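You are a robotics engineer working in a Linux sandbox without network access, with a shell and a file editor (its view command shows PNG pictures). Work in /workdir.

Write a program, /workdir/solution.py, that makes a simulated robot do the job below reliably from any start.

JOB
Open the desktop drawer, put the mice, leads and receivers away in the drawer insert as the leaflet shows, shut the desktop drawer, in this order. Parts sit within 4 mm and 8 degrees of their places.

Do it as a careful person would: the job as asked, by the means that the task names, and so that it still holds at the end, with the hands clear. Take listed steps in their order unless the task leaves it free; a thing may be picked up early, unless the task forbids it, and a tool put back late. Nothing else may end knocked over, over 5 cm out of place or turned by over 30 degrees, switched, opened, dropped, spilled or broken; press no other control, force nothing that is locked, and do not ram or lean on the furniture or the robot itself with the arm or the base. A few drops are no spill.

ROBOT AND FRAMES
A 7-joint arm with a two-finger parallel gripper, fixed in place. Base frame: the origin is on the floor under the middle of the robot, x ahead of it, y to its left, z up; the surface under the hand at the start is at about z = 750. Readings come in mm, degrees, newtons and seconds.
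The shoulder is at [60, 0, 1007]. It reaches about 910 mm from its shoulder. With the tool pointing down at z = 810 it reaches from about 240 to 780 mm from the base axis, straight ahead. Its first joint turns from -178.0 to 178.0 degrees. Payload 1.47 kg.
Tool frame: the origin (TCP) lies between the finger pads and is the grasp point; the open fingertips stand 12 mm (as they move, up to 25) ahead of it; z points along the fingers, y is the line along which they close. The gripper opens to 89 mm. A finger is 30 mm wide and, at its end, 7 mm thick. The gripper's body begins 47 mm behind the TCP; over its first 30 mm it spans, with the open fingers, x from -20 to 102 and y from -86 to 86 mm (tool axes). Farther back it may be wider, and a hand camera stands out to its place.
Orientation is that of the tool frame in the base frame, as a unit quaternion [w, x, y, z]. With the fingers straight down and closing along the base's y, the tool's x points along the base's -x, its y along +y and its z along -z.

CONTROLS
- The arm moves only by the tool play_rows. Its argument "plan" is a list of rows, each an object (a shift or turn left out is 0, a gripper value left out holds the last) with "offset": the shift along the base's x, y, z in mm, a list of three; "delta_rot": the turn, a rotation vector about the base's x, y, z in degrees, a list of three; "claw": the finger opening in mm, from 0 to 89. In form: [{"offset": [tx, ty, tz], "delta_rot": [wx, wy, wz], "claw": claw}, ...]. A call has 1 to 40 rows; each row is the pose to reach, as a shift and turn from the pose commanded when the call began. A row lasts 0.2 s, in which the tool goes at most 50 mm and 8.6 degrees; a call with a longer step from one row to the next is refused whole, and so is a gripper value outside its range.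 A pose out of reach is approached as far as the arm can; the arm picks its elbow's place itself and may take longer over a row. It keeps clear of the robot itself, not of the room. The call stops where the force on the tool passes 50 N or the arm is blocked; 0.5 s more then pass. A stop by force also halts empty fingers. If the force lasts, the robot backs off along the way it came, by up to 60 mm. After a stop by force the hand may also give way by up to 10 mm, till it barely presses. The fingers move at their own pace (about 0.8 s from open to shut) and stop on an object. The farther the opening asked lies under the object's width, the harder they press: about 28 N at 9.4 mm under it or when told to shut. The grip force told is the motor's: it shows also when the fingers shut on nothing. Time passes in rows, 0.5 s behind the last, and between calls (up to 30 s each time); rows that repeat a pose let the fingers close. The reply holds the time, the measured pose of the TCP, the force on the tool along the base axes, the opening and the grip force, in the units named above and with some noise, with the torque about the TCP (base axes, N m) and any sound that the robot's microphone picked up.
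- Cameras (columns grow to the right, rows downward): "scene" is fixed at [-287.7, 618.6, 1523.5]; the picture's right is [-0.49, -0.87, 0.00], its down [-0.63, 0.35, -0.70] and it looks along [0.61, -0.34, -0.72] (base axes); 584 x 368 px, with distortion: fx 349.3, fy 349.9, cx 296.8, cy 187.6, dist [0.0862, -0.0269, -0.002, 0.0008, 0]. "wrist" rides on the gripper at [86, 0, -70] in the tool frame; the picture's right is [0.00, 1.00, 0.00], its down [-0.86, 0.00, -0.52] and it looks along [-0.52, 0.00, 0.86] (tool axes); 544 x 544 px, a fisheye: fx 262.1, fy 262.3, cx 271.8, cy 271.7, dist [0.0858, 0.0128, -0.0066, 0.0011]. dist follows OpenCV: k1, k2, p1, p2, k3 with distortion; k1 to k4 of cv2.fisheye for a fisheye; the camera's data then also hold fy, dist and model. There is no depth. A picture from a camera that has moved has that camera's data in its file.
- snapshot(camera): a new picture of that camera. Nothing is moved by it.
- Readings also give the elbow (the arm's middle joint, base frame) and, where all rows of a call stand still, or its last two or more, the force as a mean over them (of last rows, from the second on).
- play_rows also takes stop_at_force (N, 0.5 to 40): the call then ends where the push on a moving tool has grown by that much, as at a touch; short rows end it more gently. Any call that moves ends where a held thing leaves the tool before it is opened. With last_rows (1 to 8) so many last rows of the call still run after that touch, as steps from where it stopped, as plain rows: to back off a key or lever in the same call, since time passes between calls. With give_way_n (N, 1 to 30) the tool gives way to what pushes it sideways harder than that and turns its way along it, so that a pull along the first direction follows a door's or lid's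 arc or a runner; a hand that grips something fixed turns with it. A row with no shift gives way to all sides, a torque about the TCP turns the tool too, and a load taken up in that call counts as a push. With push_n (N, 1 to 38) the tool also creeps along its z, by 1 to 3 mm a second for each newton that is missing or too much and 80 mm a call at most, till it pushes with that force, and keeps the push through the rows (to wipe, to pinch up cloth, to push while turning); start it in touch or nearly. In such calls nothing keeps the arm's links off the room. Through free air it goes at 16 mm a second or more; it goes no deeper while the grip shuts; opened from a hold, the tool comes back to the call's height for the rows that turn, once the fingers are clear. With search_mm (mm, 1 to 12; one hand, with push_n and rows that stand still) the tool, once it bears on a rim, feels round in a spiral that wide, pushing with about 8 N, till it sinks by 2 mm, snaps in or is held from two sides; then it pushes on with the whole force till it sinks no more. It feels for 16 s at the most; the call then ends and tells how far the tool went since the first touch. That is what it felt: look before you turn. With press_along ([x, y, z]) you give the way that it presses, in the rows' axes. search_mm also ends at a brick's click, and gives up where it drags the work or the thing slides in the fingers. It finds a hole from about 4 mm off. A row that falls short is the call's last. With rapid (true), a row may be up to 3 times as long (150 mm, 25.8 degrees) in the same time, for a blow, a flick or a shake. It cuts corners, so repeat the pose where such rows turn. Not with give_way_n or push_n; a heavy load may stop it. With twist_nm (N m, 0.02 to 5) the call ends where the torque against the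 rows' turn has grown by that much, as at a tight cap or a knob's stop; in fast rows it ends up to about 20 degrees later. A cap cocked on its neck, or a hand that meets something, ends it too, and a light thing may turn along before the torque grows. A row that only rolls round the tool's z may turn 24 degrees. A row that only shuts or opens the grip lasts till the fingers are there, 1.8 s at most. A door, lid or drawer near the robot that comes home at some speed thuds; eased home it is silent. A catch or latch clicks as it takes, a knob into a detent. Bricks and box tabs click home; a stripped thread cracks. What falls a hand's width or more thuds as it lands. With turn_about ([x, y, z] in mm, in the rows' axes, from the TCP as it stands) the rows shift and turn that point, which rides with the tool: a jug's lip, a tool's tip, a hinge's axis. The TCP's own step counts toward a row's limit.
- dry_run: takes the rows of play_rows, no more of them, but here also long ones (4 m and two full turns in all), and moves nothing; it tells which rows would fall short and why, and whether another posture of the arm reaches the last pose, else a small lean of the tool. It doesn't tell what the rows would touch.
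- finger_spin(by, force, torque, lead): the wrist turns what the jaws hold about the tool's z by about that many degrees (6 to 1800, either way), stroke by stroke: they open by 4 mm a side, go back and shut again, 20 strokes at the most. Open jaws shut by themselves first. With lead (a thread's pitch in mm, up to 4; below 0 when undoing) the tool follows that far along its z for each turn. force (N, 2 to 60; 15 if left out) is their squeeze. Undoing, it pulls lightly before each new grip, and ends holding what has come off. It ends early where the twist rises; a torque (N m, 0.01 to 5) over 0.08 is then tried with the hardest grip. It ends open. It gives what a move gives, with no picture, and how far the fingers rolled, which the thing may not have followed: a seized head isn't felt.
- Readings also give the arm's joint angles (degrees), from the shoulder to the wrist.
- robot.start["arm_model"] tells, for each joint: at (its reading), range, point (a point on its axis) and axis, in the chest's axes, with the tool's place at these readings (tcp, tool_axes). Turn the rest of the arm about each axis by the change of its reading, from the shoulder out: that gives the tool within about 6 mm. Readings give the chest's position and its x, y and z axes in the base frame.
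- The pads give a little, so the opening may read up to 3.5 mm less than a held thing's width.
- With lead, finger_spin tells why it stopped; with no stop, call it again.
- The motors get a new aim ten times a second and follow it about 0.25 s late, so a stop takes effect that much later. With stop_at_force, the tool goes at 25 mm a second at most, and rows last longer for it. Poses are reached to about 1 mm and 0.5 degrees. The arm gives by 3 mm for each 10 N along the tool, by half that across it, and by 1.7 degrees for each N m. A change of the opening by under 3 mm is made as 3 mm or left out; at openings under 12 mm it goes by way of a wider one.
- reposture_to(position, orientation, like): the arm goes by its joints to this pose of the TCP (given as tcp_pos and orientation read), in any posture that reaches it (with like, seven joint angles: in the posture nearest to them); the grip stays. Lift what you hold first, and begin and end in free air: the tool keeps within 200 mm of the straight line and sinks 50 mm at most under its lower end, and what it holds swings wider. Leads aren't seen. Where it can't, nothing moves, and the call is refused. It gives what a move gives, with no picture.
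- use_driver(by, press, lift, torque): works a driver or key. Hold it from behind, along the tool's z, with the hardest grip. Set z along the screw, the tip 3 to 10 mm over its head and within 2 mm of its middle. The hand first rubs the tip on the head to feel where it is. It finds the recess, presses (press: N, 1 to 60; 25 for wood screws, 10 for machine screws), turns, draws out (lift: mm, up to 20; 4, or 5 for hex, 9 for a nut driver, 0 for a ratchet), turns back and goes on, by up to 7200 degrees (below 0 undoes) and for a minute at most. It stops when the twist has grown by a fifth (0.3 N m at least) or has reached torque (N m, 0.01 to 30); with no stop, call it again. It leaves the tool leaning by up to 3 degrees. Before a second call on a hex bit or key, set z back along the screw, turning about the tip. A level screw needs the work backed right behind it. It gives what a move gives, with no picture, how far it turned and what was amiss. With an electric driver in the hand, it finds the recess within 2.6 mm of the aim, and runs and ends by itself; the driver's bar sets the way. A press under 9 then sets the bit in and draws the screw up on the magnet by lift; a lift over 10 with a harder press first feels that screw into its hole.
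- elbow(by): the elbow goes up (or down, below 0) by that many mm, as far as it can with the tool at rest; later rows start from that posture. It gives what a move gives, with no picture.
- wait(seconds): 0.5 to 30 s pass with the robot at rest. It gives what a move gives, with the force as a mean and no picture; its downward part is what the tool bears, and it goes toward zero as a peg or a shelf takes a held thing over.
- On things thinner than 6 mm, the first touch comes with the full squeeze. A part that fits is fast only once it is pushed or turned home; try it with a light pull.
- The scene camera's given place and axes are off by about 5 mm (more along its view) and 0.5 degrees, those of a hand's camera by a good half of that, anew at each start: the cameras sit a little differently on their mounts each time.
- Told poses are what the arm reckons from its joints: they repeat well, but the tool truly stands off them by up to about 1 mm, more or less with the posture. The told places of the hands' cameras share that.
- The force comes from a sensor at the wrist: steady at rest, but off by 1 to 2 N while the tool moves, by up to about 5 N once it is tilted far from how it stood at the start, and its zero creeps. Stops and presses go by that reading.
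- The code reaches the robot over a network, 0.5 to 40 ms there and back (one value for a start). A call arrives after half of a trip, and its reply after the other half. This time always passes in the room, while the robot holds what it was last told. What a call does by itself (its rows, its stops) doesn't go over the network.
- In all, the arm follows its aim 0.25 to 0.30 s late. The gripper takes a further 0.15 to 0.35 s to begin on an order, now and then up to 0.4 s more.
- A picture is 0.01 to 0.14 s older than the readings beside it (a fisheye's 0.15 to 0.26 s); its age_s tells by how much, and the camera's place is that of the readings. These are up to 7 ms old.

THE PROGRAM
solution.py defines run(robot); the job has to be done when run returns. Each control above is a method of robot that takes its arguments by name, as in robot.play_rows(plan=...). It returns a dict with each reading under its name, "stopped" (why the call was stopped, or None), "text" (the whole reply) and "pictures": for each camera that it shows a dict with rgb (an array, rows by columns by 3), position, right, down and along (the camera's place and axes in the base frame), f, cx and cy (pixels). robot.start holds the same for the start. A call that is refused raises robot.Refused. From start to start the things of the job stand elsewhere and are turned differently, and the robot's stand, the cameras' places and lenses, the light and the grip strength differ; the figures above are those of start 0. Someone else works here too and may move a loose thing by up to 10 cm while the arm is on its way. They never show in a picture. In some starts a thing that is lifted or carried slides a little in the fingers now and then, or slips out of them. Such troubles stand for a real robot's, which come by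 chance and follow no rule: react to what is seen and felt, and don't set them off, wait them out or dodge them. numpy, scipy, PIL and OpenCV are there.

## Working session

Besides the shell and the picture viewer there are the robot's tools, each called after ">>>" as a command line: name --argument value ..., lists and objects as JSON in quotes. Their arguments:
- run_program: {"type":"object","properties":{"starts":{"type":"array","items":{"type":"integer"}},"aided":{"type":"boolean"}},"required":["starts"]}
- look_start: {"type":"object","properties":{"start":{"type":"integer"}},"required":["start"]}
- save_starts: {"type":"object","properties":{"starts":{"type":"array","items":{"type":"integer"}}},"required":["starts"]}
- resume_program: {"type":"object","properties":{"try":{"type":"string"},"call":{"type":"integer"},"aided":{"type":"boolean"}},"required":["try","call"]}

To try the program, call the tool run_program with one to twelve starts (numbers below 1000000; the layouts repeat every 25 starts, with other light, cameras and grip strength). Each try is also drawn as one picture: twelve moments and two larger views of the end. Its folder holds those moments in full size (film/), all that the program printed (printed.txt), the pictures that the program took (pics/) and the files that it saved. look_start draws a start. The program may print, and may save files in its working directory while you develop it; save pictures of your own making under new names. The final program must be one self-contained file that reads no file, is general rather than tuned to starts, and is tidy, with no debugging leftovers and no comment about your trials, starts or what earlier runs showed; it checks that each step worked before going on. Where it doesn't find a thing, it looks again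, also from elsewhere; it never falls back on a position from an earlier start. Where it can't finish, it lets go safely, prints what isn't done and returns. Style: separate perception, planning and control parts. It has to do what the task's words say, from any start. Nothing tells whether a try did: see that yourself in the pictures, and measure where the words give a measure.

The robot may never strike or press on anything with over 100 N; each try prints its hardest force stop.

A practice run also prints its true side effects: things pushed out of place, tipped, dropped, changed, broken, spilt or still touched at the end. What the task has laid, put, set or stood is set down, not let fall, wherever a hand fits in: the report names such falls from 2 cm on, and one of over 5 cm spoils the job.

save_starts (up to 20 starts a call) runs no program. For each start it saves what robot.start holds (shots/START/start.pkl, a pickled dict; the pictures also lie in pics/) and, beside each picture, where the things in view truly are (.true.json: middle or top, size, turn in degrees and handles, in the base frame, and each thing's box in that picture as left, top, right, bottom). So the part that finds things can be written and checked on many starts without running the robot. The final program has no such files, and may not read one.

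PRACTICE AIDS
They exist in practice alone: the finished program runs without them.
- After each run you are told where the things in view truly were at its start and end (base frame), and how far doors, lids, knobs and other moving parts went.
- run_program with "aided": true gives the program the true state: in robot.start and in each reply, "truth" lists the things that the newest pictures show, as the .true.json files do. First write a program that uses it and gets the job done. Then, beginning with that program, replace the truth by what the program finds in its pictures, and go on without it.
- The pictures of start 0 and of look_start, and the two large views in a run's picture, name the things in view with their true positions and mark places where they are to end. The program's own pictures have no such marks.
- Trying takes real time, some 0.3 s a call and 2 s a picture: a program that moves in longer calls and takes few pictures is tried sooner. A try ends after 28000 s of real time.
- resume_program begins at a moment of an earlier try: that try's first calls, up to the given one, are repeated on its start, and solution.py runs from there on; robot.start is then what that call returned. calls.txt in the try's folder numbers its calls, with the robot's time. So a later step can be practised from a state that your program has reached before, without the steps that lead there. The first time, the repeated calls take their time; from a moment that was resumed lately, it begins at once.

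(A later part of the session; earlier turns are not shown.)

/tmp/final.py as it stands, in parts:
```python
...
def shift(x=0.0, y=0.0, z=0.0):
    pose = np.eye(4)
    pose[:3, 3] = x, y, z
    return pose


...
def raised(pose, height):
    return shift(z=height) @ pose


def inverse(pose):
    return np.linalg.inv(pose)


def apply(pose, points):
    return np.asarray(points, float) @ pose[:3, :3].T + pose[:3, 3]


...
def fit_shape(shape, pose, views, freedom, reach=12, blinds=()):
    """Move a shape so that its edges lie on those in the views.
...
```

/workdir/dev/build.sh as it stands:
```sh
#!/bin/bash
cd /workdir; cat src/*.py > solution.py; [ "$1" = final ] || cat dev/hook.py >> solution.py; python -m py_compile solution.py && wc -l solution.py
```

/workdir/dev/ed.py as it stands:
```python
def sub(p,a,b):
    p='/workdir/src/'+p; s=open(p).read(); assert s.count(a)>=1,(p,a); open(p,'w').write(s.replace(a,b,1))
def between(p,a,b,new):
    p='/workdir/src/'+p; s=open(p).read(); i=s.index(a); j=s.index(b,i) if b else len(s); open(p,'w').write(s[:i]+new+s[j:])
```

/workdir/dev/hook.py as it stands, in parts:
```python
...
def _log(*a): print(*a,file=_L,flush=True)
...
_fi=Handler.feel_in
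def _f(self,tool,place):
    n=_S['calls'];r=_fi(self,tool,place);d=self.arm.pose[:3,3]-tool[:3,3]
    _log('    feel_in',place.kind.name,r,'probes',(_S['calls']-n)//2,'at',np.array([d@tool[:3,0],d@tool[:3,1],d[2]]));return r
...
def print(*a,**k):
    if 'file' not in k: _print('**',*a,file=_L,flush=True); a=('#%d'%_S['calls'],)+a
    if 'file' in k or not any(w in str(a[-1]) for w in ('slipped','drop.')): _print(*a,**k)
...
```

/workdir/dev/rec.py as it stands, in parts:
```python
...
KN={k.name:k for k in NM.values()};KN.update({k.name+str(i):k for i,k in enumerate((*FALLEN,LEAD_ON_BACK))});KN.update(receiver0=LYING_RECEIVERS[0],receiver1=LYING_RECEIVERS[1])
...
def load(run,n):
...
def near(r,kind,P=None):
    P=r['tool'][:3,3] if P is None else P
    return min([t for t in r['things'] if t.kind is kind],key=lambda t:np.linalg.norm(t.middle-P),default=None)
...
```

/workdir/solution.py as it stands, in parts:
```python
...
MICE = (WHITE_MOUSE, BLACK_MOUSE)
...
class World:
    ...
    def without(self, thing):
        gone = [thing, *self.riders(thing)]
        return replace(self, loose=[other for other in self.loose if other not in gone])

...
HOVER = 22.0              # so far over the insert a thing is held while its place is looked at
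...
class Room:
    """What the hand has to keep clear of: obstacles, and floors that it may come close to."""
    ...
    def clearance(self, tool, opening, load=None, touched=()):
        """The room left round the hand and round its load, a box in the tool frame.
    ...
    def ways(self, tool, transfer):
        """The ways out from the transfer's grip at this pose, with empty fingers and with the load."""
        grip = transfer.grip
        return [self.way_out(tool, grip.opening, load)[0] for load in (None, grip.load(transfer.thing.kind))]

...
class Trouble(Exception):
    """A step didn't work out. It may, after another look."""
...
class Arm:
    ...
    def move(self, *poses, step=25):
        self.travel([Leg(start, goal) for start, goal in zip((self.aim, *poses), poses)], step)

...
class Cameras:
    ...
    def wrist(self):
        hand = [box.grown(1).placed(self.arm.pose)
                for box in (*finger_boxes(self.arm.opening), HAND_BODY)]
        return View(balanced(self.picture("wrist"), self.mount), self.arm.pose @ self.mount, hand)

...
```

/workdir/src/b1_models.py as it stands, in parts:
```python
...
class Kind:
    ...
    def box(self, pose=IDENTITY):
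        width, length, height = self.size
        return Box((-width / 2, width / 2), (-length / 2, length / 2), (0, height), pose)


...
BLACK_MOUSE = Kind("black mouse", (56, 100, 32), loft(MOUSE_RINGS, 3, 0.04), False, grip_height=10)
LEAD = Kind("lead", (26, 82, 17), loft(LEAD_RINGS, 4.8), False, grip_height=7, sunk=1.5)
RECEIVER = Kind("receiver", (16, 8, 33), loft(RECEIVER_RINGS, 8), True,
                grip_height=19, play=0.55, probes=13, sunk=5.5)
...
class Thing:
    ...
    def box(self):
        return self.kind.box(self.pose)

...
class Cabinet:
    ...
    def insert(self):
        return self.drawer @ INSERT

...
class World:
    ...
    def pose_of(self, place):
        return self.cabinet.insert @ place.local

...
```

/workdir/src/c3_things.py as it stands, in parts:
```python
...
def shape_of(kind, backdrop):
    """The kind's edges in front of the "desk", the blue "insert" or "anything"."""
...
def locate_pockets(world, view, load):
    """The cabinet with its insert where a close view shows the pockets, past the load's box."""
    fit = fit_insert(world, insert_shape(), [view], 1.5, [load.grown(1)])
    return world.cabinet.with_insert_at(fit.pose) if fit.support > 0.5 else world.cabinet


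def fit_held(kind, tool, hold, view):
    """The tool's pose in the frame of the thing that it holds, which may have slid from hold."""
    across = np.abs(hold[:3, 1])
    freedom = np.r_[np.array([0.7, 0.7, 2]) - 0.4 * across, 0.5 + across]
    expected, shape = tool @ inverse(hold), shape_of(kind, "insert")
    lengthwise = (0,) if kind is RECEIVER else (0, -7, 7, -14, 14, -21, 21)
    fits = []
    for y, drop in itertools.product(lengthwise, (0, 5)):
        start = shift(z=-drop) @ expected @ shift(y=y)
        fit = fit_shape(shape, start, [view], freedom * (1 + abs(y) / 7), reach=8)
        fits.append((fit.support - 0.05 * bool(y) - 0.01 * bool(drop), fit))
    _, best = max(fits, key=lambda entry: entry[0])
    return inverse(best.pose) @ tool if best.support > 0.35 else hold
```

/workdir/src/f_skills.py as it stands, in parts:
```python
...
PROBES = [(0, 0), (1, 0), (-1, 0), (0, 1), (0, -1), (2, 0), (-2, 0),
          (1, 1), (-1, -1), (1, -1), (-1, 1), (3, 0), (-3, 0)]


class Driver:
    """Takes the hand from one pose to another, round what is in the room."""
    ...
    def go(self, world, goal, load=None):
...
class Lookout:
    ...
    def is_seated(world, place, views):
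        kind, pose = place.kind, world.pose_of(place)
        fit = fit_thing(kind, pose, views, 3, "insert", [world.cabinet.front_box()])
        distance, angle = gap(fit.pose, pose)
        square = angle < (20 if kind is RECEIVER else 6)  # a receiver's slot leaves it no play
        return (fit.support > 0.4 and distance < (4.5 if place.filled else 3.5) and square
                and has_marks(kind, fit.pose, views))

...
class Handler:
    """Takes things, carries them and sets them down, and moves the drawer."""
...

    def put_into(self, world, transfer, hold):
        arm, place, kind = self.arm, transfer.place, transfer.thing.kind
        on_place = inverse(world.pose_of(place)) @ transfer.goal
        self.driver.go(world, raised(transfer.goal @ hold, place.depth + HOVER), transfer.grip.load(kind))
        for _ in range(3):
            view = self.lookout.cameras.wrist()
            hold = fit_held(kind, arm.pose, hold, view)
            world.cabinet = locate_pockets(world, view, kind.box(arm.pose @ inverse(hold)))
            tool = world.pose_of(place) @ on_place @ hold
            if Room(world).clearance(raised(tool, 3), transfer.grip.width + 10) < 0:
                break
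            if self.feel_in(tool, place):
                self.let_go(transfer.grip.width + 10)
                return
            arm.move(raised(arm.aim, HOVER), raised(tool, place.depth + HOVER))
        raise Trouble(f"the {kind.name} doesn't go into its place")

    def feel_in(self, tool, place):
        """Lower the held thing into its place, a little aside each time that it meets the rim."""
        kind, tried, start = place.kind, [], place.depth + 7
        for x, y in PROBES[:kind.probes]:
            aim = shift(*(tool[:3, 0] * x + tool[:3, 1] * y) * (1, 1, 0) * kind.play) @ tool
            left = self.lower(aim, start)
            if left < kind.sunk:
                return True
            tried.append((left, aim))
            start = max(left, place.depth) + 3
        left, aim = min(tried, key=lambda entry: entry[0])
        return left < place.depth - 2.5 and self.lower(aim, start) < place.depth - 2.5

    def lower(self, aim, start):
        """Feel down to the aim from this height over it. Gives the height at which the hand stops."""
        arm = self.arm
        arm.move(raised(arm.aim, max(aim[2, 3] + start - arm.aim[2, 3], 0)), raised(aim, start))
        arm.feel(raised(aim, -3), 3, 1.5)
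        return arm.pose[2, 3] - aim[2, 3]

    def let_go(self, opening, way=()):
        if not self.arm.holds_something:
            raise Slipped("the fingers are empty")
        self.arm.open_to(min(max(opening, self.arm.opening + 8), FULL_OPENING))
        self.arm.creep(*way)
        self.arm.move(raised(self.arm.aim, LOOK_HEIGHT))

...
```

```bash
cd /workdir/dev && cat > t38.py <<'E'
from rec import *
import collections
def fh(kind,tool,hold,view,fz,fp):
    across=np.abs(hold[:3,1]);freedom=np.r_[np.array([0.7,0.7,fz])-0.4*across*(1,1,0),0.5+fp*across]
    expected,shape=tool@inverse(hold),shape_of(kind,"insert");fits=[]
    for y in (0,) if kind is RECEIVER else (0,-7,7,-14,14,-21,21):
        fit=fit_shape(shape,expected@shift(y=y),[view],freedom*(1+abs(y)/7),reach=8);fits.append((fit.support-0.05*bool(y),fit))
    return max(fits,key=lambda e:e[0])[1]
R=collections.defaultdict(list)
for d in sorted(glob.glob('/workdir/runs/0[2-9]*')):
    run=os.path.basename(d)
    for f in sorted(glob.glob(d+'/p[0-9]*.pkl')):
        r=pickle.load(open(f,'rb'))
        if not r['who'].startswith('wrist<put_into') or not r['truth'] or not r.get('extra'): continue
        n=int(f[-7:-4]);r=load(run,n);k=KN[r['extra']['kind']];hold=r['extra']['hold'];E=r['tool']@inverse(hold)
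        t=near(r,k,E[:3,3])
        if t is None: continue
        def err(P):
            e=inverse(t.pose)@P;return np.r_[apply(inverse(t.pose),apply(P,(0,0,k.size[2]/2)))-(0,0,k.size[2]/2),np.degrees(np.arcsin(P[2,1]))]
        e0=err(E);slid=e0[2]>2.2
        h=raised(hold,e0[2]) if slid else hold
        o=[fh(k,r['tool'],h,r['view'],0,fp) for fp in (0,1)]
        R[k.name,slid].append((run,n,e0,err(o[0].pose),err(o[1].pose),o[0].support,o[1].support)+((err(fh(k,r['tool'],hold,r['view'],0,1).pose),) if slid else ()))
for k,v in sorted(R.items()):
    print(k,len(v))
    for i,nm in ((2,'prior'),(3,'p0.5'),(4,'p1.5')):
        a=np.array([x[i] for x in v]);print('   ',nm,'mean',a.mean(0),'sd',a.std(0),'max',np.abs(a).max(0))
    print('    min support',min(x[5] for x in v))
    if k[1] and k[0]=='lead':
        for x in v: print('       ',*x)
E
time python t38.py
```

```text
('black mouse', np.False_) 73
    prior mean [ 0.16 -0.04  0.17  0.  ] sd [0.48 0.73 0.57 0.13] max [1.43 1.72 2.01 0.34]
    p0.5 mean [0.1  0.36 0.17 0.14] sd [0.49 0.64 0.57 0.51] max [1.34 2.46 2.   3.09]
    p1.5 mean [0.1  0.36 0.16 0.16] sd [0.49 0.63 0.57 0.63] max [1.34 2.43 2.   3.89]
    min support 0.6331323684660279
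('black mouse', np.True_) 7
    prior mean [-0.08  1.59  4.3  -0.02] sd [0.6  0.95 0.84 0.14] max [1.21 3.3  6.   0.21]
    p0.5 mean [ 0.12  0.17 -0.02 -1.99] sd [0.44 0.29 0.01 1.38] max [0.85 0.63 0.03 3.23]
    p1.5 mean [ 0.1   0.13 -0.02 -2.3 ] sd [0.46 0.3  0.02 1.58] max [0.86 0.59 0.04 3.6 ]
    min support 0.7189471938317011
('lead', np.False_) 76
    prior mean [ 0.13 -0.22 -0.    0.02] sd [0.61 1.45 0.47 0.13] max [ 2.15 11.14  1.25  0.33]
    p0.5 mean [ 0.41  0.12 -0.    0.  ] sd [0.71 1.16 0.47 0.42] max [2.91 3.35 1.25 1.16]
    p1.5 mean [ 0.41  0.13 -0.    0.03] sd [0.72 1.16 0.47 1.18] max [2.91 3.4  1.25 3.15]
    min support 0.2963517815715586
('lead', np.True_) 3
    prior mean [-0.07  2.31  4.99  0.01] sd [0.38 1.31 1.89 0.07] max [0.55 3.32 6.52 0.1 ]
    p0.5 mean [0.03 1.24 0.   0.31] sd [0.48 0.32 0.   0.27] max [0.6  1.54 0.   0.69]
    p1.5 mean [0.03 1.23 0.   0.63] sd [0.48 0.31 0.   0.49] max [0.6  1.51 0.   1.32]
    min support 0.5799437020244701
        023_start100 17 [-0.03  3.16  6.11 -0.07] [0.14 1.54 0.   0.13] [0.14 1.51 0.   0.36] 0.6821941512798998 0.6846275013639651 [-0.22  5.29  6.11  1.56]
        023_start100 27 [ 0.38  3.32  6.52 -0.01] [0.55 1.38 0.   0.11] [0.55 1.38 0.   0.22] 0.6683280784921377 0.667494428896555 [0.25 5.42 6.52 0.63]
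        041_start138 146 [-0.55  0.46  2.33  0.1 ] [-0.6   0.79  0.    0.69] [-0.6   0.8  -0.    1.32] 0.5799437020244701 0.5792603790036225 [-0.57  2.04  2.33  1.62]
('receiver', np.False_) 74
    prior mean [ 0.11  0.14 -0.38 -0.03] sd [0.47 0.59 0.49 0.16] max [1.15 1.74 1.39 0.34]
    p0.5 mean [ 0.1   0.05 -0.38  0.17] sd [0.47 0.56 0.49 0.32] max [1.17 1.64 1.39 1.02]
    p1.5 mean [ 0.1   0.02 -0.38  0.55] sd [0.47 0.55 0.49 0.76] max [1.17 1.58 1.39 2.55]
    min support 0.4630359780741271
('white mouse', np.False_) 88
    prior mean [0.23 0.12 0.06 0.05] sd [0.45 0.52 0.56 0.36] max [1.22 2.11 2.11 2.44]
    p0.5 mean [0.16 0.42 0.06 0.02] sd [0.45 0.53 0.56 0.44] max [1.07 2.57 2.11 2.  ]
    p1.5 mean [0.16 0.42 0.06 0.02] sd [0.45 0.53 0.56 0.49] max [1.07 2.57 2.11 2.15]
    min support 0.5807827781498696
('white mouse', np.True_) 5
    prior mean [-0.14  3.97  4.16 -0.01] sd [0.4  4.19 1.12 0.08] max [ 0.71 12.19  5.5   0.13]
    p0.5 mean [-0.14  0.37 -0.01 -1.9 ] sd [0.42 0.47 0.02 1.16] max [0.59 1.06 0.04 3.41]
    p1.5 mean [-0.14  0.36 -0.02 -2.02] sd [0.42 0.47 0.02 1.24] max [0.6  1.05 0.04 3.65]
    min support 0.8473668348970688
real	1m13.652s
user	0m57.643s
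sys	0m6.061s
```

```bash
cd /workdir && python - <<'E'
import sys; sys.path.insert(0,'dev')
from ed import *
between('c3_things.py','def fit_held(',None,'''def fit_held(kind, tool, hold, view):
    """The tool's pose in the frame of the thing that it holds, which may have slid from hold.

    The height stays that of hold: one view can't tell a slide downward from one lengthwise.
    """
    across = np.abs(hold[:3, 1])
    freedom = np.r_[0.7 - 0.4 * across[:2], 0, 0.5 + 0.5 * across]
    expected, shape = tool @ inverse(hold), shape_of(kind, "insert")
    fits = {y: fit_shape(shape, expected @ shift(y=y), [view], freedom * (1 + abs(y) / 7), reach=8)
            for y in ((0,) if kind is RECEIVER else (0, -7, 7, -14, 14, -21, 21))}
    best = fits[max(fits, key=lambda y: fits[y].support - 0.05 * bool(y))]
    return inverse(best.pose) @ tool if best.support > 0.35 else hold
''')
sub('b1_models.py',', False, grip_height=7, sunk=1.5)',', False, grip_height=7)')
between('f_skills.py','    def put_into(','    def lower(','''    def put_into(self, world, transfer, hold):
        """Lower the load into its place. If it doesn't sink, feel how low it hangs and look again."""
        arm, place, kind = self.arm, transfer.place, transfer.thing.kind
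        on_place = inverse(world.pose_of(place)) @ transfer.goal
        self.driver.go(world, raised(transfer.goal @ hold, place.depth + HOVER), transfer.grip.load(kind))
        for probes in (1, kind.probes, kind.probes):
            view = self.lookout.cameras.wrist()
            hold = fit_held(kind, arm.pose, hold, view)
            world.cabinet = locate_pockets(world, view, kind.box(arm.pose @ inverse(hold)))
            tool = world.pose_of(place) @ on_place @ hold
            if Room(world).clearance(raised(tool, 3), transfer.grip.width + 10) < 0:
                break
            if self.feel_in(tool, place, probes):
                self.let_go(transfer.grip.width + 10)
                return
            over_rim = shift(*world.cabinet.insert[:3, 0] * ONTO_RIM) @ tool
            slid = self.lower(over_rim, arm.pose[2, 3] - tool[2, 3] + place.depth + 2) - place.depth
            arm.move(raised(arm.aim, HOVER), raised(tool, slid + place.depth + HOVER))
            if not -4 < slid < MOST_SLIDE:
                break
            hold = raised(hold, slid)
        raise Trouble(f"the {kind.name} doesn't go into its place")

    def feel_in(self, tool, place, probes):
        """Lower the load into its place, a little aside each time that it meets the rim."""
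        kind, start = place.kind, place.depth + MOST_SLIDE
        for x, y in PROBES[:probes]:
            aim = shift(*(tool[:3, 0] * x + tool[:3, 1] * y) * (1, 1, 0) * kind.play) @ tool
            left = self.lower(aim, start)
            if left < kind.sunk:
                return True
            start = max(left, place.depth) + 3
        return False

''')
sub('f_skills.py','''          (1, 1), (-1, -1), (1, -1), (-1, 1), (3, 0), (-3, 0)]
''','''          (1, 1), (-1, -1), (1, -1), (-1, 1), (3, 0), (-3, 0)]
ONTO_RIM = 9.0     # so far beside its place a thing surely comes down on the rim
MOST_SLIDE = 14.0  # a thing that hangs lower in the fingers by more than this is gripped anew
''')
sub('f_skills.py','distance < (4.5 if place.filled else 3.5)','distance < (4 if place.filled else 3)')
p='dev/hook.py';s=open(p).read()
s=s.replace('def _f(self,tool,place):\n    n=_S[\'calls\'];r=_fi(self,tool,place)','def _f(self,tool,place,probes):\n    n=_S[\'calls\'];r=_fi(self,tool,place,probes)');open(p,'w').write(s)
E
cat > dev/fakeslide.py <<'E'

# ---- dev: the program is told a hold that is off, as after a slide
_rng=np.random.default_rng(int(_time.time()))
_tk=Handler.take
def _take(self,world,tr):
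    h=_tk(self,world,tr)
    if tr.place:
        z=_rng.uniform(3,9);y=z*0.5*_rng.choice([-1,1,1,0])*np.sign(h[1,0])*(tr.thing.kind is not RECEIVER or 0.3)
        _log('    FAKE slide %.1f %.1f'%(y,z));h=shift(0,-y,-z)@h
    return h
Handler.take=_take
E
dev/build.sh && python -u dev/smoke.py 031_start124 24 | tail -2; cat dev/fakeslide.py >> solution.py
```

```text
2524 solution.py
#112 Looking again, as the white mouse doesn't sit in its place.
SMOKE OK
```

>>> run_program --starts '[316,313,318]' --aided true

```text
start 316: the program ran to its end; ended at 944 s after 460 calls; force stops 0; side effects: none; picture: runs/047_start316/film.png
truly, at the start (base frame, mm): desktop drawer middle [497.0, 525.0, 780.0], slid to 0.0 (shut 0.0, open 165.0); white travel mouse middle [184.0, 704.0, 766.0], turned 144.0 degrees; white travel mouse middle [4.0, 711.0, 766.0], turned 141.0 degrees; black travel mouse middle [425.0, 370.0, 766.0], turned -159.0 degrees; black travel mouse middle [617.0, 53.0, 766.0], turned -4.0 degrees; tied lead middle [373.0, 253.0, 758.0], turned 106.0 degrees; white receiver middle [193.0, 429.0, 775.0], turned -55.0 degrees; tied lead middle [645.0, 228.0, 758.0], turned -9.0 degrees; white receiver middle [219.0, 393.0, 775.0], turned -55.0 degrees
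truly, at the end (base frame, mm): desktop drawer middle [497.0, 525.0, 780.0], slid to -0.0 (shut 0.0, open 165.0); receiver stand middle [206.0, 410.0, 760.0], turned -55.0 degrees; leaflet middle [540.0, 568.0, 971.0], turned -45.0 degrees
truly, parts that move: desktop drawer slides from 0 (shut) to 165 (open) mm: 0 at the start, 0 to 165 on the way, -0 at the end
#132 Looking again, as the black mouse doesn't go into its place.
#173 Looking again, as the black mouse doesn't go into its place.
#239 Looking again, as the black mouse doesn't go into its place.
#300 Looking again, as the lead doesn't go into its place.
#360 Looking again, as the lead doesn't go into its place.
#460 Everything is put away and the drawer is shut.
calls 460 pics 91 cpu 143 wall 812

start 313: the program ran to its end; ended at 1137 s after 554 calls; force stops 0; side effects: none; picture: runs/047_start313/film.png
truly, at the start (base frame, mm): desktop drawer middle [723.0, -80.0, 780.0], slid to 0.0 (shut 0.0, open 165.0); white travel mouse middle [692.0, 265.0, 766.0], turned -118.0 degrees; white travel mouse middle [529.0, 4.0, 766.0], turned -65.0 degrees; black travel mouse middle [506.0, -331.0, 766.0], turned 119.0 degrees; black travel mouse middle [503.0, -477.0, 766.0], turned 88.0 degrees; tied lead middle [391.0, -222.0, 758.0], turned -52.0 degrees; white receiver middle [418.0, 89.0, 775.0], turned -109.0 degrees; tied lead middle [457.0, -147.0, 758.0], turned -76.0 degrees; white receiver middle [404.0, 48.0, 775.0], turned -109.0 degrees; receiver stand middle [411.0, 69.0, 760.0], turned -109.0 degrees; leaflet middle [784.0, -80.0, 971.0], turned -90.0 degrees
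truly, at the end (base frame, mm): desktop drawer middle [723.0, -80.0, 780.0], slid to -0.0 (shut 0.0, open 165.0); leaflet middle [784.0, -80.0, 971.0], turned -90.0 degrees; receiver stand middle [411.0, 69.0, 760.0], turned -109.0 degrees
truly, parts that move: desktop drawer slides from 0 (shut) to 165 (open) mm: 0 at the start, 0 to 165 on the way, -0 at the end
#101 Looking again, as the hand has met something.
#167 Looking again, as the white mouse doesn't go into its place.
#277 Looking again, as the lead doesn't go into its place.
#315 Looking again, as the lead doesn't go into its place.
#355 Looking again, as the lead doesn't go into its place.
#425 Looking again, as the lead doesn't go into its place.
#554 Everything is put away and the drawer is shut.
calls 554 pics 106 cpu 158 wall 937

start 318: the program ran to its end; ended at 826 s after 392 calls; force stops 0; side effects: none; picture: runs/047_start318/film.png
truly, at the start (base frame, mm): desktop drawer middle [490.0, -462.0, 780.0], slid to 0.0 (shut 0.0, open 165.0); white travel mouse middle [649.0, 34.0, 766.0], turned -138.0 degrees; white travel mouse middle [391.0, -255.0, 766.0], turned 50.0 degrees; black travel mouse middle [116.0, -372.0, 766.0], turned -175.0 degrees; black travel mouse middle [99.0, -648.0, 766.0], turned 81.0 degrees; tied lead middle [230.0, -448.0, 758.0], turned -142.0 degrees; white receiver middle [416.0, -94.0, 775.0], turned -123.0 degrees; tied lead middle [311.0, -384.0, 758.0], turned 139.0 degrees; white receiver middle [391.0, -131.0, 775.0], turned -123.0 degrees; receiver stand middle [404.0, -113.0, 760.0], turned -123.0 degrees
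truly, at the end (base frame, mm): desktop drawer middle [490.0, -462.0, 780.0], slid to -0.0 (shut 0.0, open 165.0); leaflet middle [547.0, -496.0, 971.0], turned -135.0 degrees; receiver stand middle [402.0, -113.0, 760.0], turned -125.0 degrees
truly, parts that move: desktop drawer slides from 0 (shut) to 165 (open) mm: 0 at the start, 0 to 165 on the way, -0 at the end
#171 Looking again, as the black mouse is no longer where it was.
#262 Looking again, as the lead doesn't go into its place.
#392 Everything is put away and the drawer is shut.
calls 392 pics 73 cpu 147 wall 736
```

```bash
cd /workdir && (cd dev; python ver.py 047); for r in 316 313; do grep -E "FAKE|fit_held|feel_in [a-z]|\*\*|play<feel<lower<put_into|locate_pockets" runs/047_start$r/log.txt | sed -E 's/^#[0-9]+ t[0-9]+ play<feel<lower<put_into\S* [0-9]+ \[[^]]*\] e(\[[^]]*\]).*F (\[[^]]*\]).*/ RIM \1/; s/change \[[^]]*\] prior/prior/; s/ mouse//; s/locate_pockets fit_insert change/pk/; s/ +/ /g' | cut -c1-120 | head -64; echo; done
```

```text
047_start313 ins w 0.8 z0.0 0° | w 0.8 z0.0 0° | b 1.0 z0.0 0° | b 0.2 z0.0 -1° | l 0.2 z0.0 1° | l 1.2 z0.0 1° | r 1.1 z-0.5 0° | r 1.0 z-0.5 0°
047_start316 ins w 0.9 z0.0 0° | w 2.9 z0.0 2° | b 1.0 z0.0 1° | b 0.6 z0.0 0° | l 1.6 z0.0 1° | l 2.1 z0.0 -1° | r 0.9 z-0.5 0° | r 1.6 z-0.5 0°
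047_start318 ins w 0.6 z0.0 0° | w 0.3 z0.0 -1° | b 1.3 z0.0 1° | b 0.9 z0.0 0° | l 2.1 z0.0 -1° | l 2.1 z0.0 -1° | r 0.2 z-0.5 0° | r 0.2 z-0.5 -1°
 FAKE slide -3.9 7.8
 fit_held white prior err [-0. -3.8 7.4 -0.1 0.1 -0. ] post err [ 0.1 -8.6 7.4 -1.5 -0.1 0. ]
 pk [-1.1 0. 0. 0. 0. -0.1]
 feel_in white False probes 1 at [ 2.1 0.1 14.5]
 RIM [-0.1 -0. 21.3]
 fit_held white prior err [ 0.3 -9.5 -2.2 -0. 0. -0.1] post err [ 0.2 0.6 -2.2 4. 0.6 -0.3]
 pk [ 0.4 -0.1 0. 0. 0. -0. ]
 feel_in white True probes 1 at [-0.4 0.4 -1.8]
 FAKE slide -3.8 7.6
 fit_held white prior err [ 0.2 -3.7 9.7 0.2 -0.1 -0.1] post err [ 0.2 -3.7 9.7 0.2 -0.1 -0.1]
 pk [-0.3 0. 0. 0. 0. 0. ]
 feel_in white False probes 1 at [ 0. -0.1 14.8]
 RIM [-0.4 0.3 24.8]
 fit_held white prior err [ 0. -3.3 -3. 0.3 0. -0.1] post err [ 0.4 -2.1 -3. 0.8 1.4 -1.8]
 pk [-0.4 0.7 0. 0. 0. 0. ]
 feel_in white True probes 1 at [0.5 0.1 0.3]
 FAKE slide 0.0 7.6
 fit_held black prior err [-0.3 -0.2 7.7 0.1 -0.1 -0.2] post err [-1.2 6.8 7.7 2.9 2.4 -1.3]
 pk [0.7 0.1 0. 0. 0. 0.2]
** Looking again, as the black doesn't go into its place.
 FAKE slide -2.9 5.9
 fit_held black prior err [ 0.1 -0.5 10.8 -0.3 0.1 -0.2] post err [-0.4 10.9 10.6 1.7 4.2 -0.8]
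 pk [-0.4 -0.4 0. 0. 0. -0. ]
** Looking again, as the black doesn't go into its place.
 FAKE slide 1.6 3.3
 fit_held black prior err [ 0.7 1.8 3. -0. -0.2 -0. ] post err [ 0.7 1.5 2.9 -5.5 -0.1 -0.5]
 pk [-0. -0.9 0. 0. 0. 0. ]
 feel_in black False probes 1 at [ 1.9 -0. 7.1]
 RIM [-0. 0.5 17.8]
 fit_held black prior err [ 0.1 0.8 -2.8 -0. -0.2 -0. ] post err [ 0.2 -1.6 -2.8 3.6 -0.4 -0.2]
 pk [-0.3 0.1 0. 0. 0. 0. ]
 feel_in black True probes 1 at [-1. 0.5 -1.9]
 FAKE slide -4.4 8.8
 fit_held black prior err [ 0.9 -4.5 9. -0.1 -0. 0.1] post err [ 0.2 8.4 8.9 4.1 1.6 -1.5]
 pk [-0.4 0.7 0. 0. 0. -0.2]
** Looking again, as the black doesn't go into its place.
 FAKE slide 3.1 6.2
 fit_held black prior err [ 0.5 3.9 8.4 -0.2 -0.2 -0.1] post err [-0.3 7.9 8.4 0.8 1.7 -1.4]
 pk [-1.1 -0.7 0. 0. 0. -0.1]
 feel_in black False probes 1 at [ 2.4 0.4 14.1]
 RIM [-1. 1. 22.5]
 fit_held black prior err [-0.8 8.6 -1.1 0. 0.1 -1.1] post err [-0. 0.2 -1.1 -2.8 -1. -1.2]
 pk [0.2 0.1 0. 0. 0. 0.3]
 feel_in black True probes 1 at [-1. 0.6 -1.3]
 FAKE slide 0.0 7.0
 fit_held lead prior err [ 0.5 -0.1 7.3 0.2 -0.4 0.2] post err [ 0.2 1. 7.3 -0. -0.7 -0.4]
 pk [ 0.8 -0.9 0. 0. 0. 0. ]
** Looking again, as the lead doesn't go into its place.
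 FAKE slide 2.6 5.3
 fit_held lead prior err [ 0.2 3.8 4.8 -0. 0.1 0.5] post err [0.2 5.2 4.8 1.9 0.3 1. ]
 pk [-0. -0.5 0. 0. 0. -0.1]
 feel_in lead False probes 1 at [ 1.6 0. 10.7]
 RIM [-0.1 -0.4 15.9]
 fit_held lead prior err [ 0.3 5.1 -0.9 -0.1 -0.1 0.9] post err [ 0.8 0.6 -0.9 -1.2 0.5 0.9]
 pk [-0.1 0.2 0. 0. 0. -0. ]
 feel_in lead True probes 1 at [ 0.4 -0.1 0.1]
 FAKE slide -3.5 7.1
 fit_held lead prior err [-0.1 -4.4 6.6 -0.1 -0.3 -0.2] post err [ 0.1 -2.1 6.6 -0. -0. 0. ]
 pk [ 0.1 1.1 0. 0. 0. -0.1]
** Looking again, as the lead doesn't go into its place.
 FAKE slide 2.2 4.3
 fit_held lead prior err [ 0.3 1.9 4.4 -0. -0.1 0. ] post err [ 1.4 -5.9 4.4 0.3 1.4 -2.1]
 pk [-0. 0.2 0. 0. 0. -0. ]
 feel_in lead False probes 1 at [-0.3 -0.2 11.3]

** Looking again, as the hand has met something.
 FAKE slide 3.9 7.8
 fit_held white prior err [ 0.1 4.1 8.4 -0. 0.1 -0.6] post err [ 0.2 8. 8.4 4. -0.3 0.3]
 pk [-0.2 0. 0. 0. 0. -0.1]
 feel_in white False probes 1 at [ 1.2 0.2 13.1]
 RIM [ 0.7 0.3 22. ]
 fit_held white prior err [-0.1 8.3 -2. 0. -0.4 0.9] post err [-0.3 -2.1 -2.1 -6.9 -0.3 0.3]
 pk [ 0.8 -0.4 0. 0. 0. 0.1]
 feel_in white True probes 1 at [-0.5 -0. -1.8]
 FAKE slide -3.8 7.6
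 fit_held white prior err [-0.4 -4.2 8.5 0.2 -0. 0.2] post err [ -0.4 2.7 8.1 -12.4 -1. 0. ]
 pk [ 0.7 0.1 0. 0. 0. -0.1]
** Looking again, as the white doesn't go into its place.
 FAKE slide 0.0 7.6
 fit_held white prior err [ 0.3 -0.1 7.8 0.1 0.2 -0.2] post err [ 0.7 7.6 7.8 3.7 -0.5 0.8]
 pk [-0.5 -0.4 0. 0. 0. -0.1]
 feel_in white False probes 1 at [ 1.7 -0.3 12.8]
 RIM [ 0.1 0.8 22.1]
 fit_held white prior err [ 0.9 7.9 -1.9 0.2 -0.1 0.9] post err [ 0.4 -2.4 -2. -6.8 0.4 -0.2]
 pk [-0.2 0.3 0. 0. 0. -0. ]
 feel_in white True probes 1 at [-0.3 0.1 -2.1]
 FAKE slide -2.9 5.9
 fit_held black prior err [-0.5 -3.1 6.2 0.1 -0. 0.2] post err [-0.8 5.6 6.2 3. 0. -0.1]
 pk [ 0.3 -0.8 0. 0. 0. 0.2]
 feel_in black False probes 1 at [ 1.7 -0.1 10.3]
 RIM [-0.3 0.1 20.5]
 fit_held black prior err [-0.3 5.4 -2.6 0.1 0.1 0.3] post err [ 0.9 -1.8 -2.6 -2.3 -1.5 1.6]
 pk [ 0.4 -0.1 0. 0. 0. -0.2]
 feel_in black True probes 1 at [ 0.3 0.6 -1.7]
 FAKE slide 1.6 3.3
 fit_held black prior err [0.6 2. 3.4 0.2 0. 0. ] post err [ 0.4 3.2 3.4 2.2 -0. 0.1]
 pk [-0.9 0.3 0. 0. 0. 0.1]
 feel_in black False probes 1 at [1.1 0. 6.4]
 RIM [ 0. -0.2 15.5]
 fit_held black prior err [-0.7 3.6 -0.6 -0.6 -0.2 0.2] post err [-0.6 0.1 -0.5 -1.4 -0.1 0.2]
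 pk [-0.4 -1.3 0. 0. 0. 0. ]
 feel_in black True probes 1 at [ 0.2 0.2 -0.2]
 FAKE slide 4.4 8.8
 fit_held lead prior err [ 0.5 4.1 9.1 -0.2 -0. 0.2] post err [ 0.7 0.9 9.1 -1.2 0.4 0.6]
 pk [ 1.2 1.1 0. 0. 0. -0.1]
** Looking again, as the lead doesn't go into its place.
 FAKE slide -3.1 6.2
 fit_held lead prior err [ 0.4 -3.4 5.5 -0. -0. -0.5] post err [ 0.6 -2.1 5.5 -1.1 0.6 -0.3]
 pk [-0.5 -0.3 0. 0. 0. -0. ]
** Looking again, as the lead doesn't go into its place.
 FAKE slide -0.0 7.0
 fit_held lead prior err [ 0.7 -0.1 7.7 0.2 -0. 0.1] post err [ 0.7 -1.8 7.7 2. -0.7 0.3]
 pk [ 0.3 -0.2 0. 0. 0. 0.1]
** Looking again, as the lead doesn't go into its place.
 FAKE slide -2.6 5.3
 fit_held lead prior err [ 0.4 -3.3 5.4 -0.1 -0.2 0.1] post err [ 0.6 -2.1 5.4 -0.1 0.3 0.3]
 pk [ 0. -0.1 0. 0. 0. 0. ]
 feel_in lead False probes 1 at [-0.1 -0.6 9.8]
 RIM [ 0.4 0.3 14.8]
 fit_held lead prior err [-0.5 -1.5 0.6 0. -0.3 0.3] post err [ 0. -1.1 0.6 0.5 0.3 -0.8]
 pk [-0.3 0.2 0. 0. 0. 0. ]
 feel_in lead True probes 2 at [ 2.1 -0.7 1.2]
 FAKE slide 3.5 7.1
 fit_held lead prior err [-0.2 3.4 7.8 0.3 -0.1 0.3] post err [-0.5 5.5 7.8 1.8 -0.2 0.5]
 pk [ 0.4 -0.9 0. 0. 0. 0.1]
** Looking again, as the lead doesn't go into its place.
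 FAKE slide -2.2 4.3
 fit_held lead prior err [ 0.5 -2.7 4.2 0.2 -0.2 -0.1] post err [0.5 3.5 4.2 1.9 0.6 0.8]
 pk [0. 0. 0. 0. 0. 0.]
```

```bash
cd /workdir && python - <<'E'
import sys; sys.path.insert(0,'dev')
from ed import *
between('c3_things.py','def fit_held(',None,'''def fit_held(kind, tool, hold, view):
    """The tool's pose in the frame of the thing that it holds, which may have slid from hold.

    Only a mouse is large enough for one view to tell how low it hangs; others keep their height.
    """
    large = kind in MICE
    freedom = np.r_[0.7 - 0.4 * np.abs(hold[:2, 1]), 2 * large, 0.5 + large * np.abs(hold[:3, 1])]
    expected, shape, fits = tool @ inverse(hold), shape_of(kind, "insert"), []
    lengthwise = (0,) if kind is RECEIVER else (0, -7, 7, -14, 14, -21, 21)
    for y, drop in itertools.product(lengthwise, (0, 5) if large else (0,)):
        start = shift(z=-drop) @ expected @ shift(y=y)
        fit = fit_shape(shape, start, [view], freedom * (1 + abs(y) / 7), reach=8)
        fits.append((fit.support - 0.05 * bool(y) - 0.01 * bool(drop), fit))
    _, best = max(fits, key=lambda entry: entry[0])
    return inverse(best.pose) @ tool if best.support > 0.35 else hold
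''')
sub('f_skills.py','''            hold = fit_held(kind, arm.pose, hold, view)
            world.cabinet = locate_pockets(world, view, kind.box(arm.pose @ inverse(hold)))
            tool = world.pose_of(place) @ on_place @ hold
''','''            seen = fit_held(kind, arm.pose, hold, view)
            world.cabinet = locate_pockets(world, view, kind.box(arm.pose @ inverse(seen)))
            tool = world.pose_of(place) @ on_place @ seen
''')
sub('f_skills.py','''            hold = raised(hold, slid)
''','''            hold = raised(hold, seen[2, 3] + slid - hold[2, 3])
''')
E
cat > dev/fakeslide.py <<'E'

# ---- dev: the thing is gripped higher and aside of what the program is told, as after a slide
_rng=np.random.default_rng(int(_time.time()))
_tk=Handler.take
def _take(self,world,tr):
    if not tr.place: return _tk(self,world,tr)
    z=_rng.uniform(2,6.5);y=z*0.5*_rng.choice([-1,1,1,0])*np.sign(tr.grip.hold[1,0]);D=shift(0,y,z)
    _log('    FAKE slide %.1f %.1f'%(y,z))
    g=replace(tr.grip,hold=D@tr.grip.hold,approach=D@tr.grip.approach)
    if not all(Room(world.without(tr.thing)).ways(tr.thing.pose@g.approach,replace(tr,grip=g))): return _tk(self,world,tr)
    return inverse(D)@_tk(self,world,replace(tr,grip=g))
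Handler.take=_take
E
dev/build.sh && python -u dev/smoke.py 031_start124 24 | tail -1; cat dev/fakeslide.py >> solution.py
```

```text
2527 solution.py
SMOKE OK
```

>>> run_program --starts '[316,313,319]' --aided true

```text
start 316: the program ran to its end; ended at 1137 s after 523 calls; force stops 0; side effects: none; picture: runs/048_start316/film.png
truly, at the start (base frame, mm): desktop drawer middle [497.0, 525.0, 780.0], slid to 0.0 (shut 0.0, open 165.0); white travel mouse middle [184.0, 704.0, 766.0], turned 144.0 degrees; white travel mouse middle [4.0, 711.0, 766.0], turned 141.0 degrees; black travel mouse middle [425.0, 370.0, 766.0], turned -159.0 degrees; black travel mouse middle [617.0, 53.0, 766.0], turned -4.0 degrees; tied lead middle [373.0, 253.0, 758.0], turned 106.0 degrees; white receiver middle [193.0, 429.0, 775.0], turned -55.0 degrees; tied lead middle [645.0, 228.0, 758.0], turned -9.0 degrees; white receiver middle [219.0, 393.0, 775.0], turned -55.0 degrees
truly, at the end (base frame, mm): desktop drawer middle [497.0, 525.0, 780.0], slid to 0.0 (shut 0.0, open 165.0); receiver stand middle [206.0, 410.0, 760.0], turned -55.0 degrees; leaflet middle [540.0, 568.0, 971.0], turned -45.0 degrees
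truly, parts that move: desktop drawer slides from 0 (shut) to 165 (open) mm: 0 at the start, 0 to 165 on the way, 0 at the end
#64 Looking again, as the white mouse is no longer where it was.
#523 Everything is put away and the drawer is shut.
calls 523 pics 104 cpu 220 wall 1042

start 313: the program ran to its end; ended at 696 s after 346 calls; force stops 0; side effects: none; picture: runs/048_start313/film.png
truly, at the start (base frame, mm): desktop drawer middle [723.0, -80.0, 780.0], slid to 0.0 (shut 0.0, open 165.0); white travel mouse middle [692.0, 265.0, 766.0], turned -118.0 degrees; white travel mouse middle [529.0, 4.0, 766.0], turned -65.0 degrees; black travel mouse middle [506.0, -331.0, 766.0], turned 119.0 degrees; black travel mouse middle [503.0, -477.0, 766.0], turned 88.0 degrees; tied lead middle [391.0, -222.0, 758.0], turned -52.0 degrees; white receiver middle [418.0, 89.0, 775.0], turned -109.0 degrees; tied lead middle [457.0, -147.0, 758.0], turned -76.0 degrees; white receiver middle [404.0, 48.0, 775.0], turned -109.0 degrees; receiver stand middle [411.0, 69.0, 760.0], turned -109.0 degrees; leaflet middle [784.0, -80.0, 971.0], turned -90.0 degrees
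truly, at the end (base frame, mm): desktop drawer middle [723.0, -80.0, 780.0], slid to -0.0 (shut 0.0, open 165.0); leaflet middle [784.0, -80.0, 971.0], turned -90.0 degrees; receiver stand middle [411.0, 69.0, 760.0], turned -109.0 degrees
truly, parts that move: desktop drawer slides from 0 (shut) to 165 (open) mm: 0 at the start, 0 to 165 on the way, -0 at the end
#346 Everything is put away and the drawer is shut.
calls 346 pics 66 cpu 87 wall 665

start 319: the program ran to its end; ended at 699 s after 345 calls; force stops 0; side effects: none; picture: runs/048_start319/film.png
truly, at the start (base frame, mm): desktop drawer middle [638.0, 454.0, 780.0], slid to 0.0 (shut 0.0, open 165.0); white travel mouse middle [182.0, 561.0, 766.0], turned 153.0 degrees; white travel mouse middle [178.0, 405.0, 766.0], turned 33.0 degrees; black travel mouse middle [541.0, 270.0, 766.0], turned 120.0 degrees; black travel mouse middle [604.0, 122.0, 766.0], turned -5.0 degrees; tied lead middle [458.0, 352.0, 758.0], turned 75.0 degrees; white receiver middle [314.0, 464.0, 775.0], turned -67.0 degrees; tied lead middle [758.0, -63.0, 758.0], turned -138.0 degrees; white receiver middle [331.0, 423.0, 775.0], turned -67.0 degrees; receiver stand middle [322.0, 443.0, 760.0], turned -67.0 degrees; leaflet middle [680.0, 505.0, 971.0], turned -45.0 degrees
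truly, at the end (base frame, mm): desktop drawer middle [638.0, 454.0, 780.0], slid to 0.0 (shut 0.0, open 165.0); leaflet middle [680.0, 505.0, 971.0], turned -45.0 degrees; receiver stand middle [322.0, 445.0, 760.0], turned -67.0 degrees
truly, parts that move: desktop drawer slides from 0 (shut) to 165 (open) mm: 0 at the start, 0 to 165 on the way, 0 at the end
#345 Everything is put away and the drawer is shut.
calls 345 pics 65 cpu 82 wall 662
```

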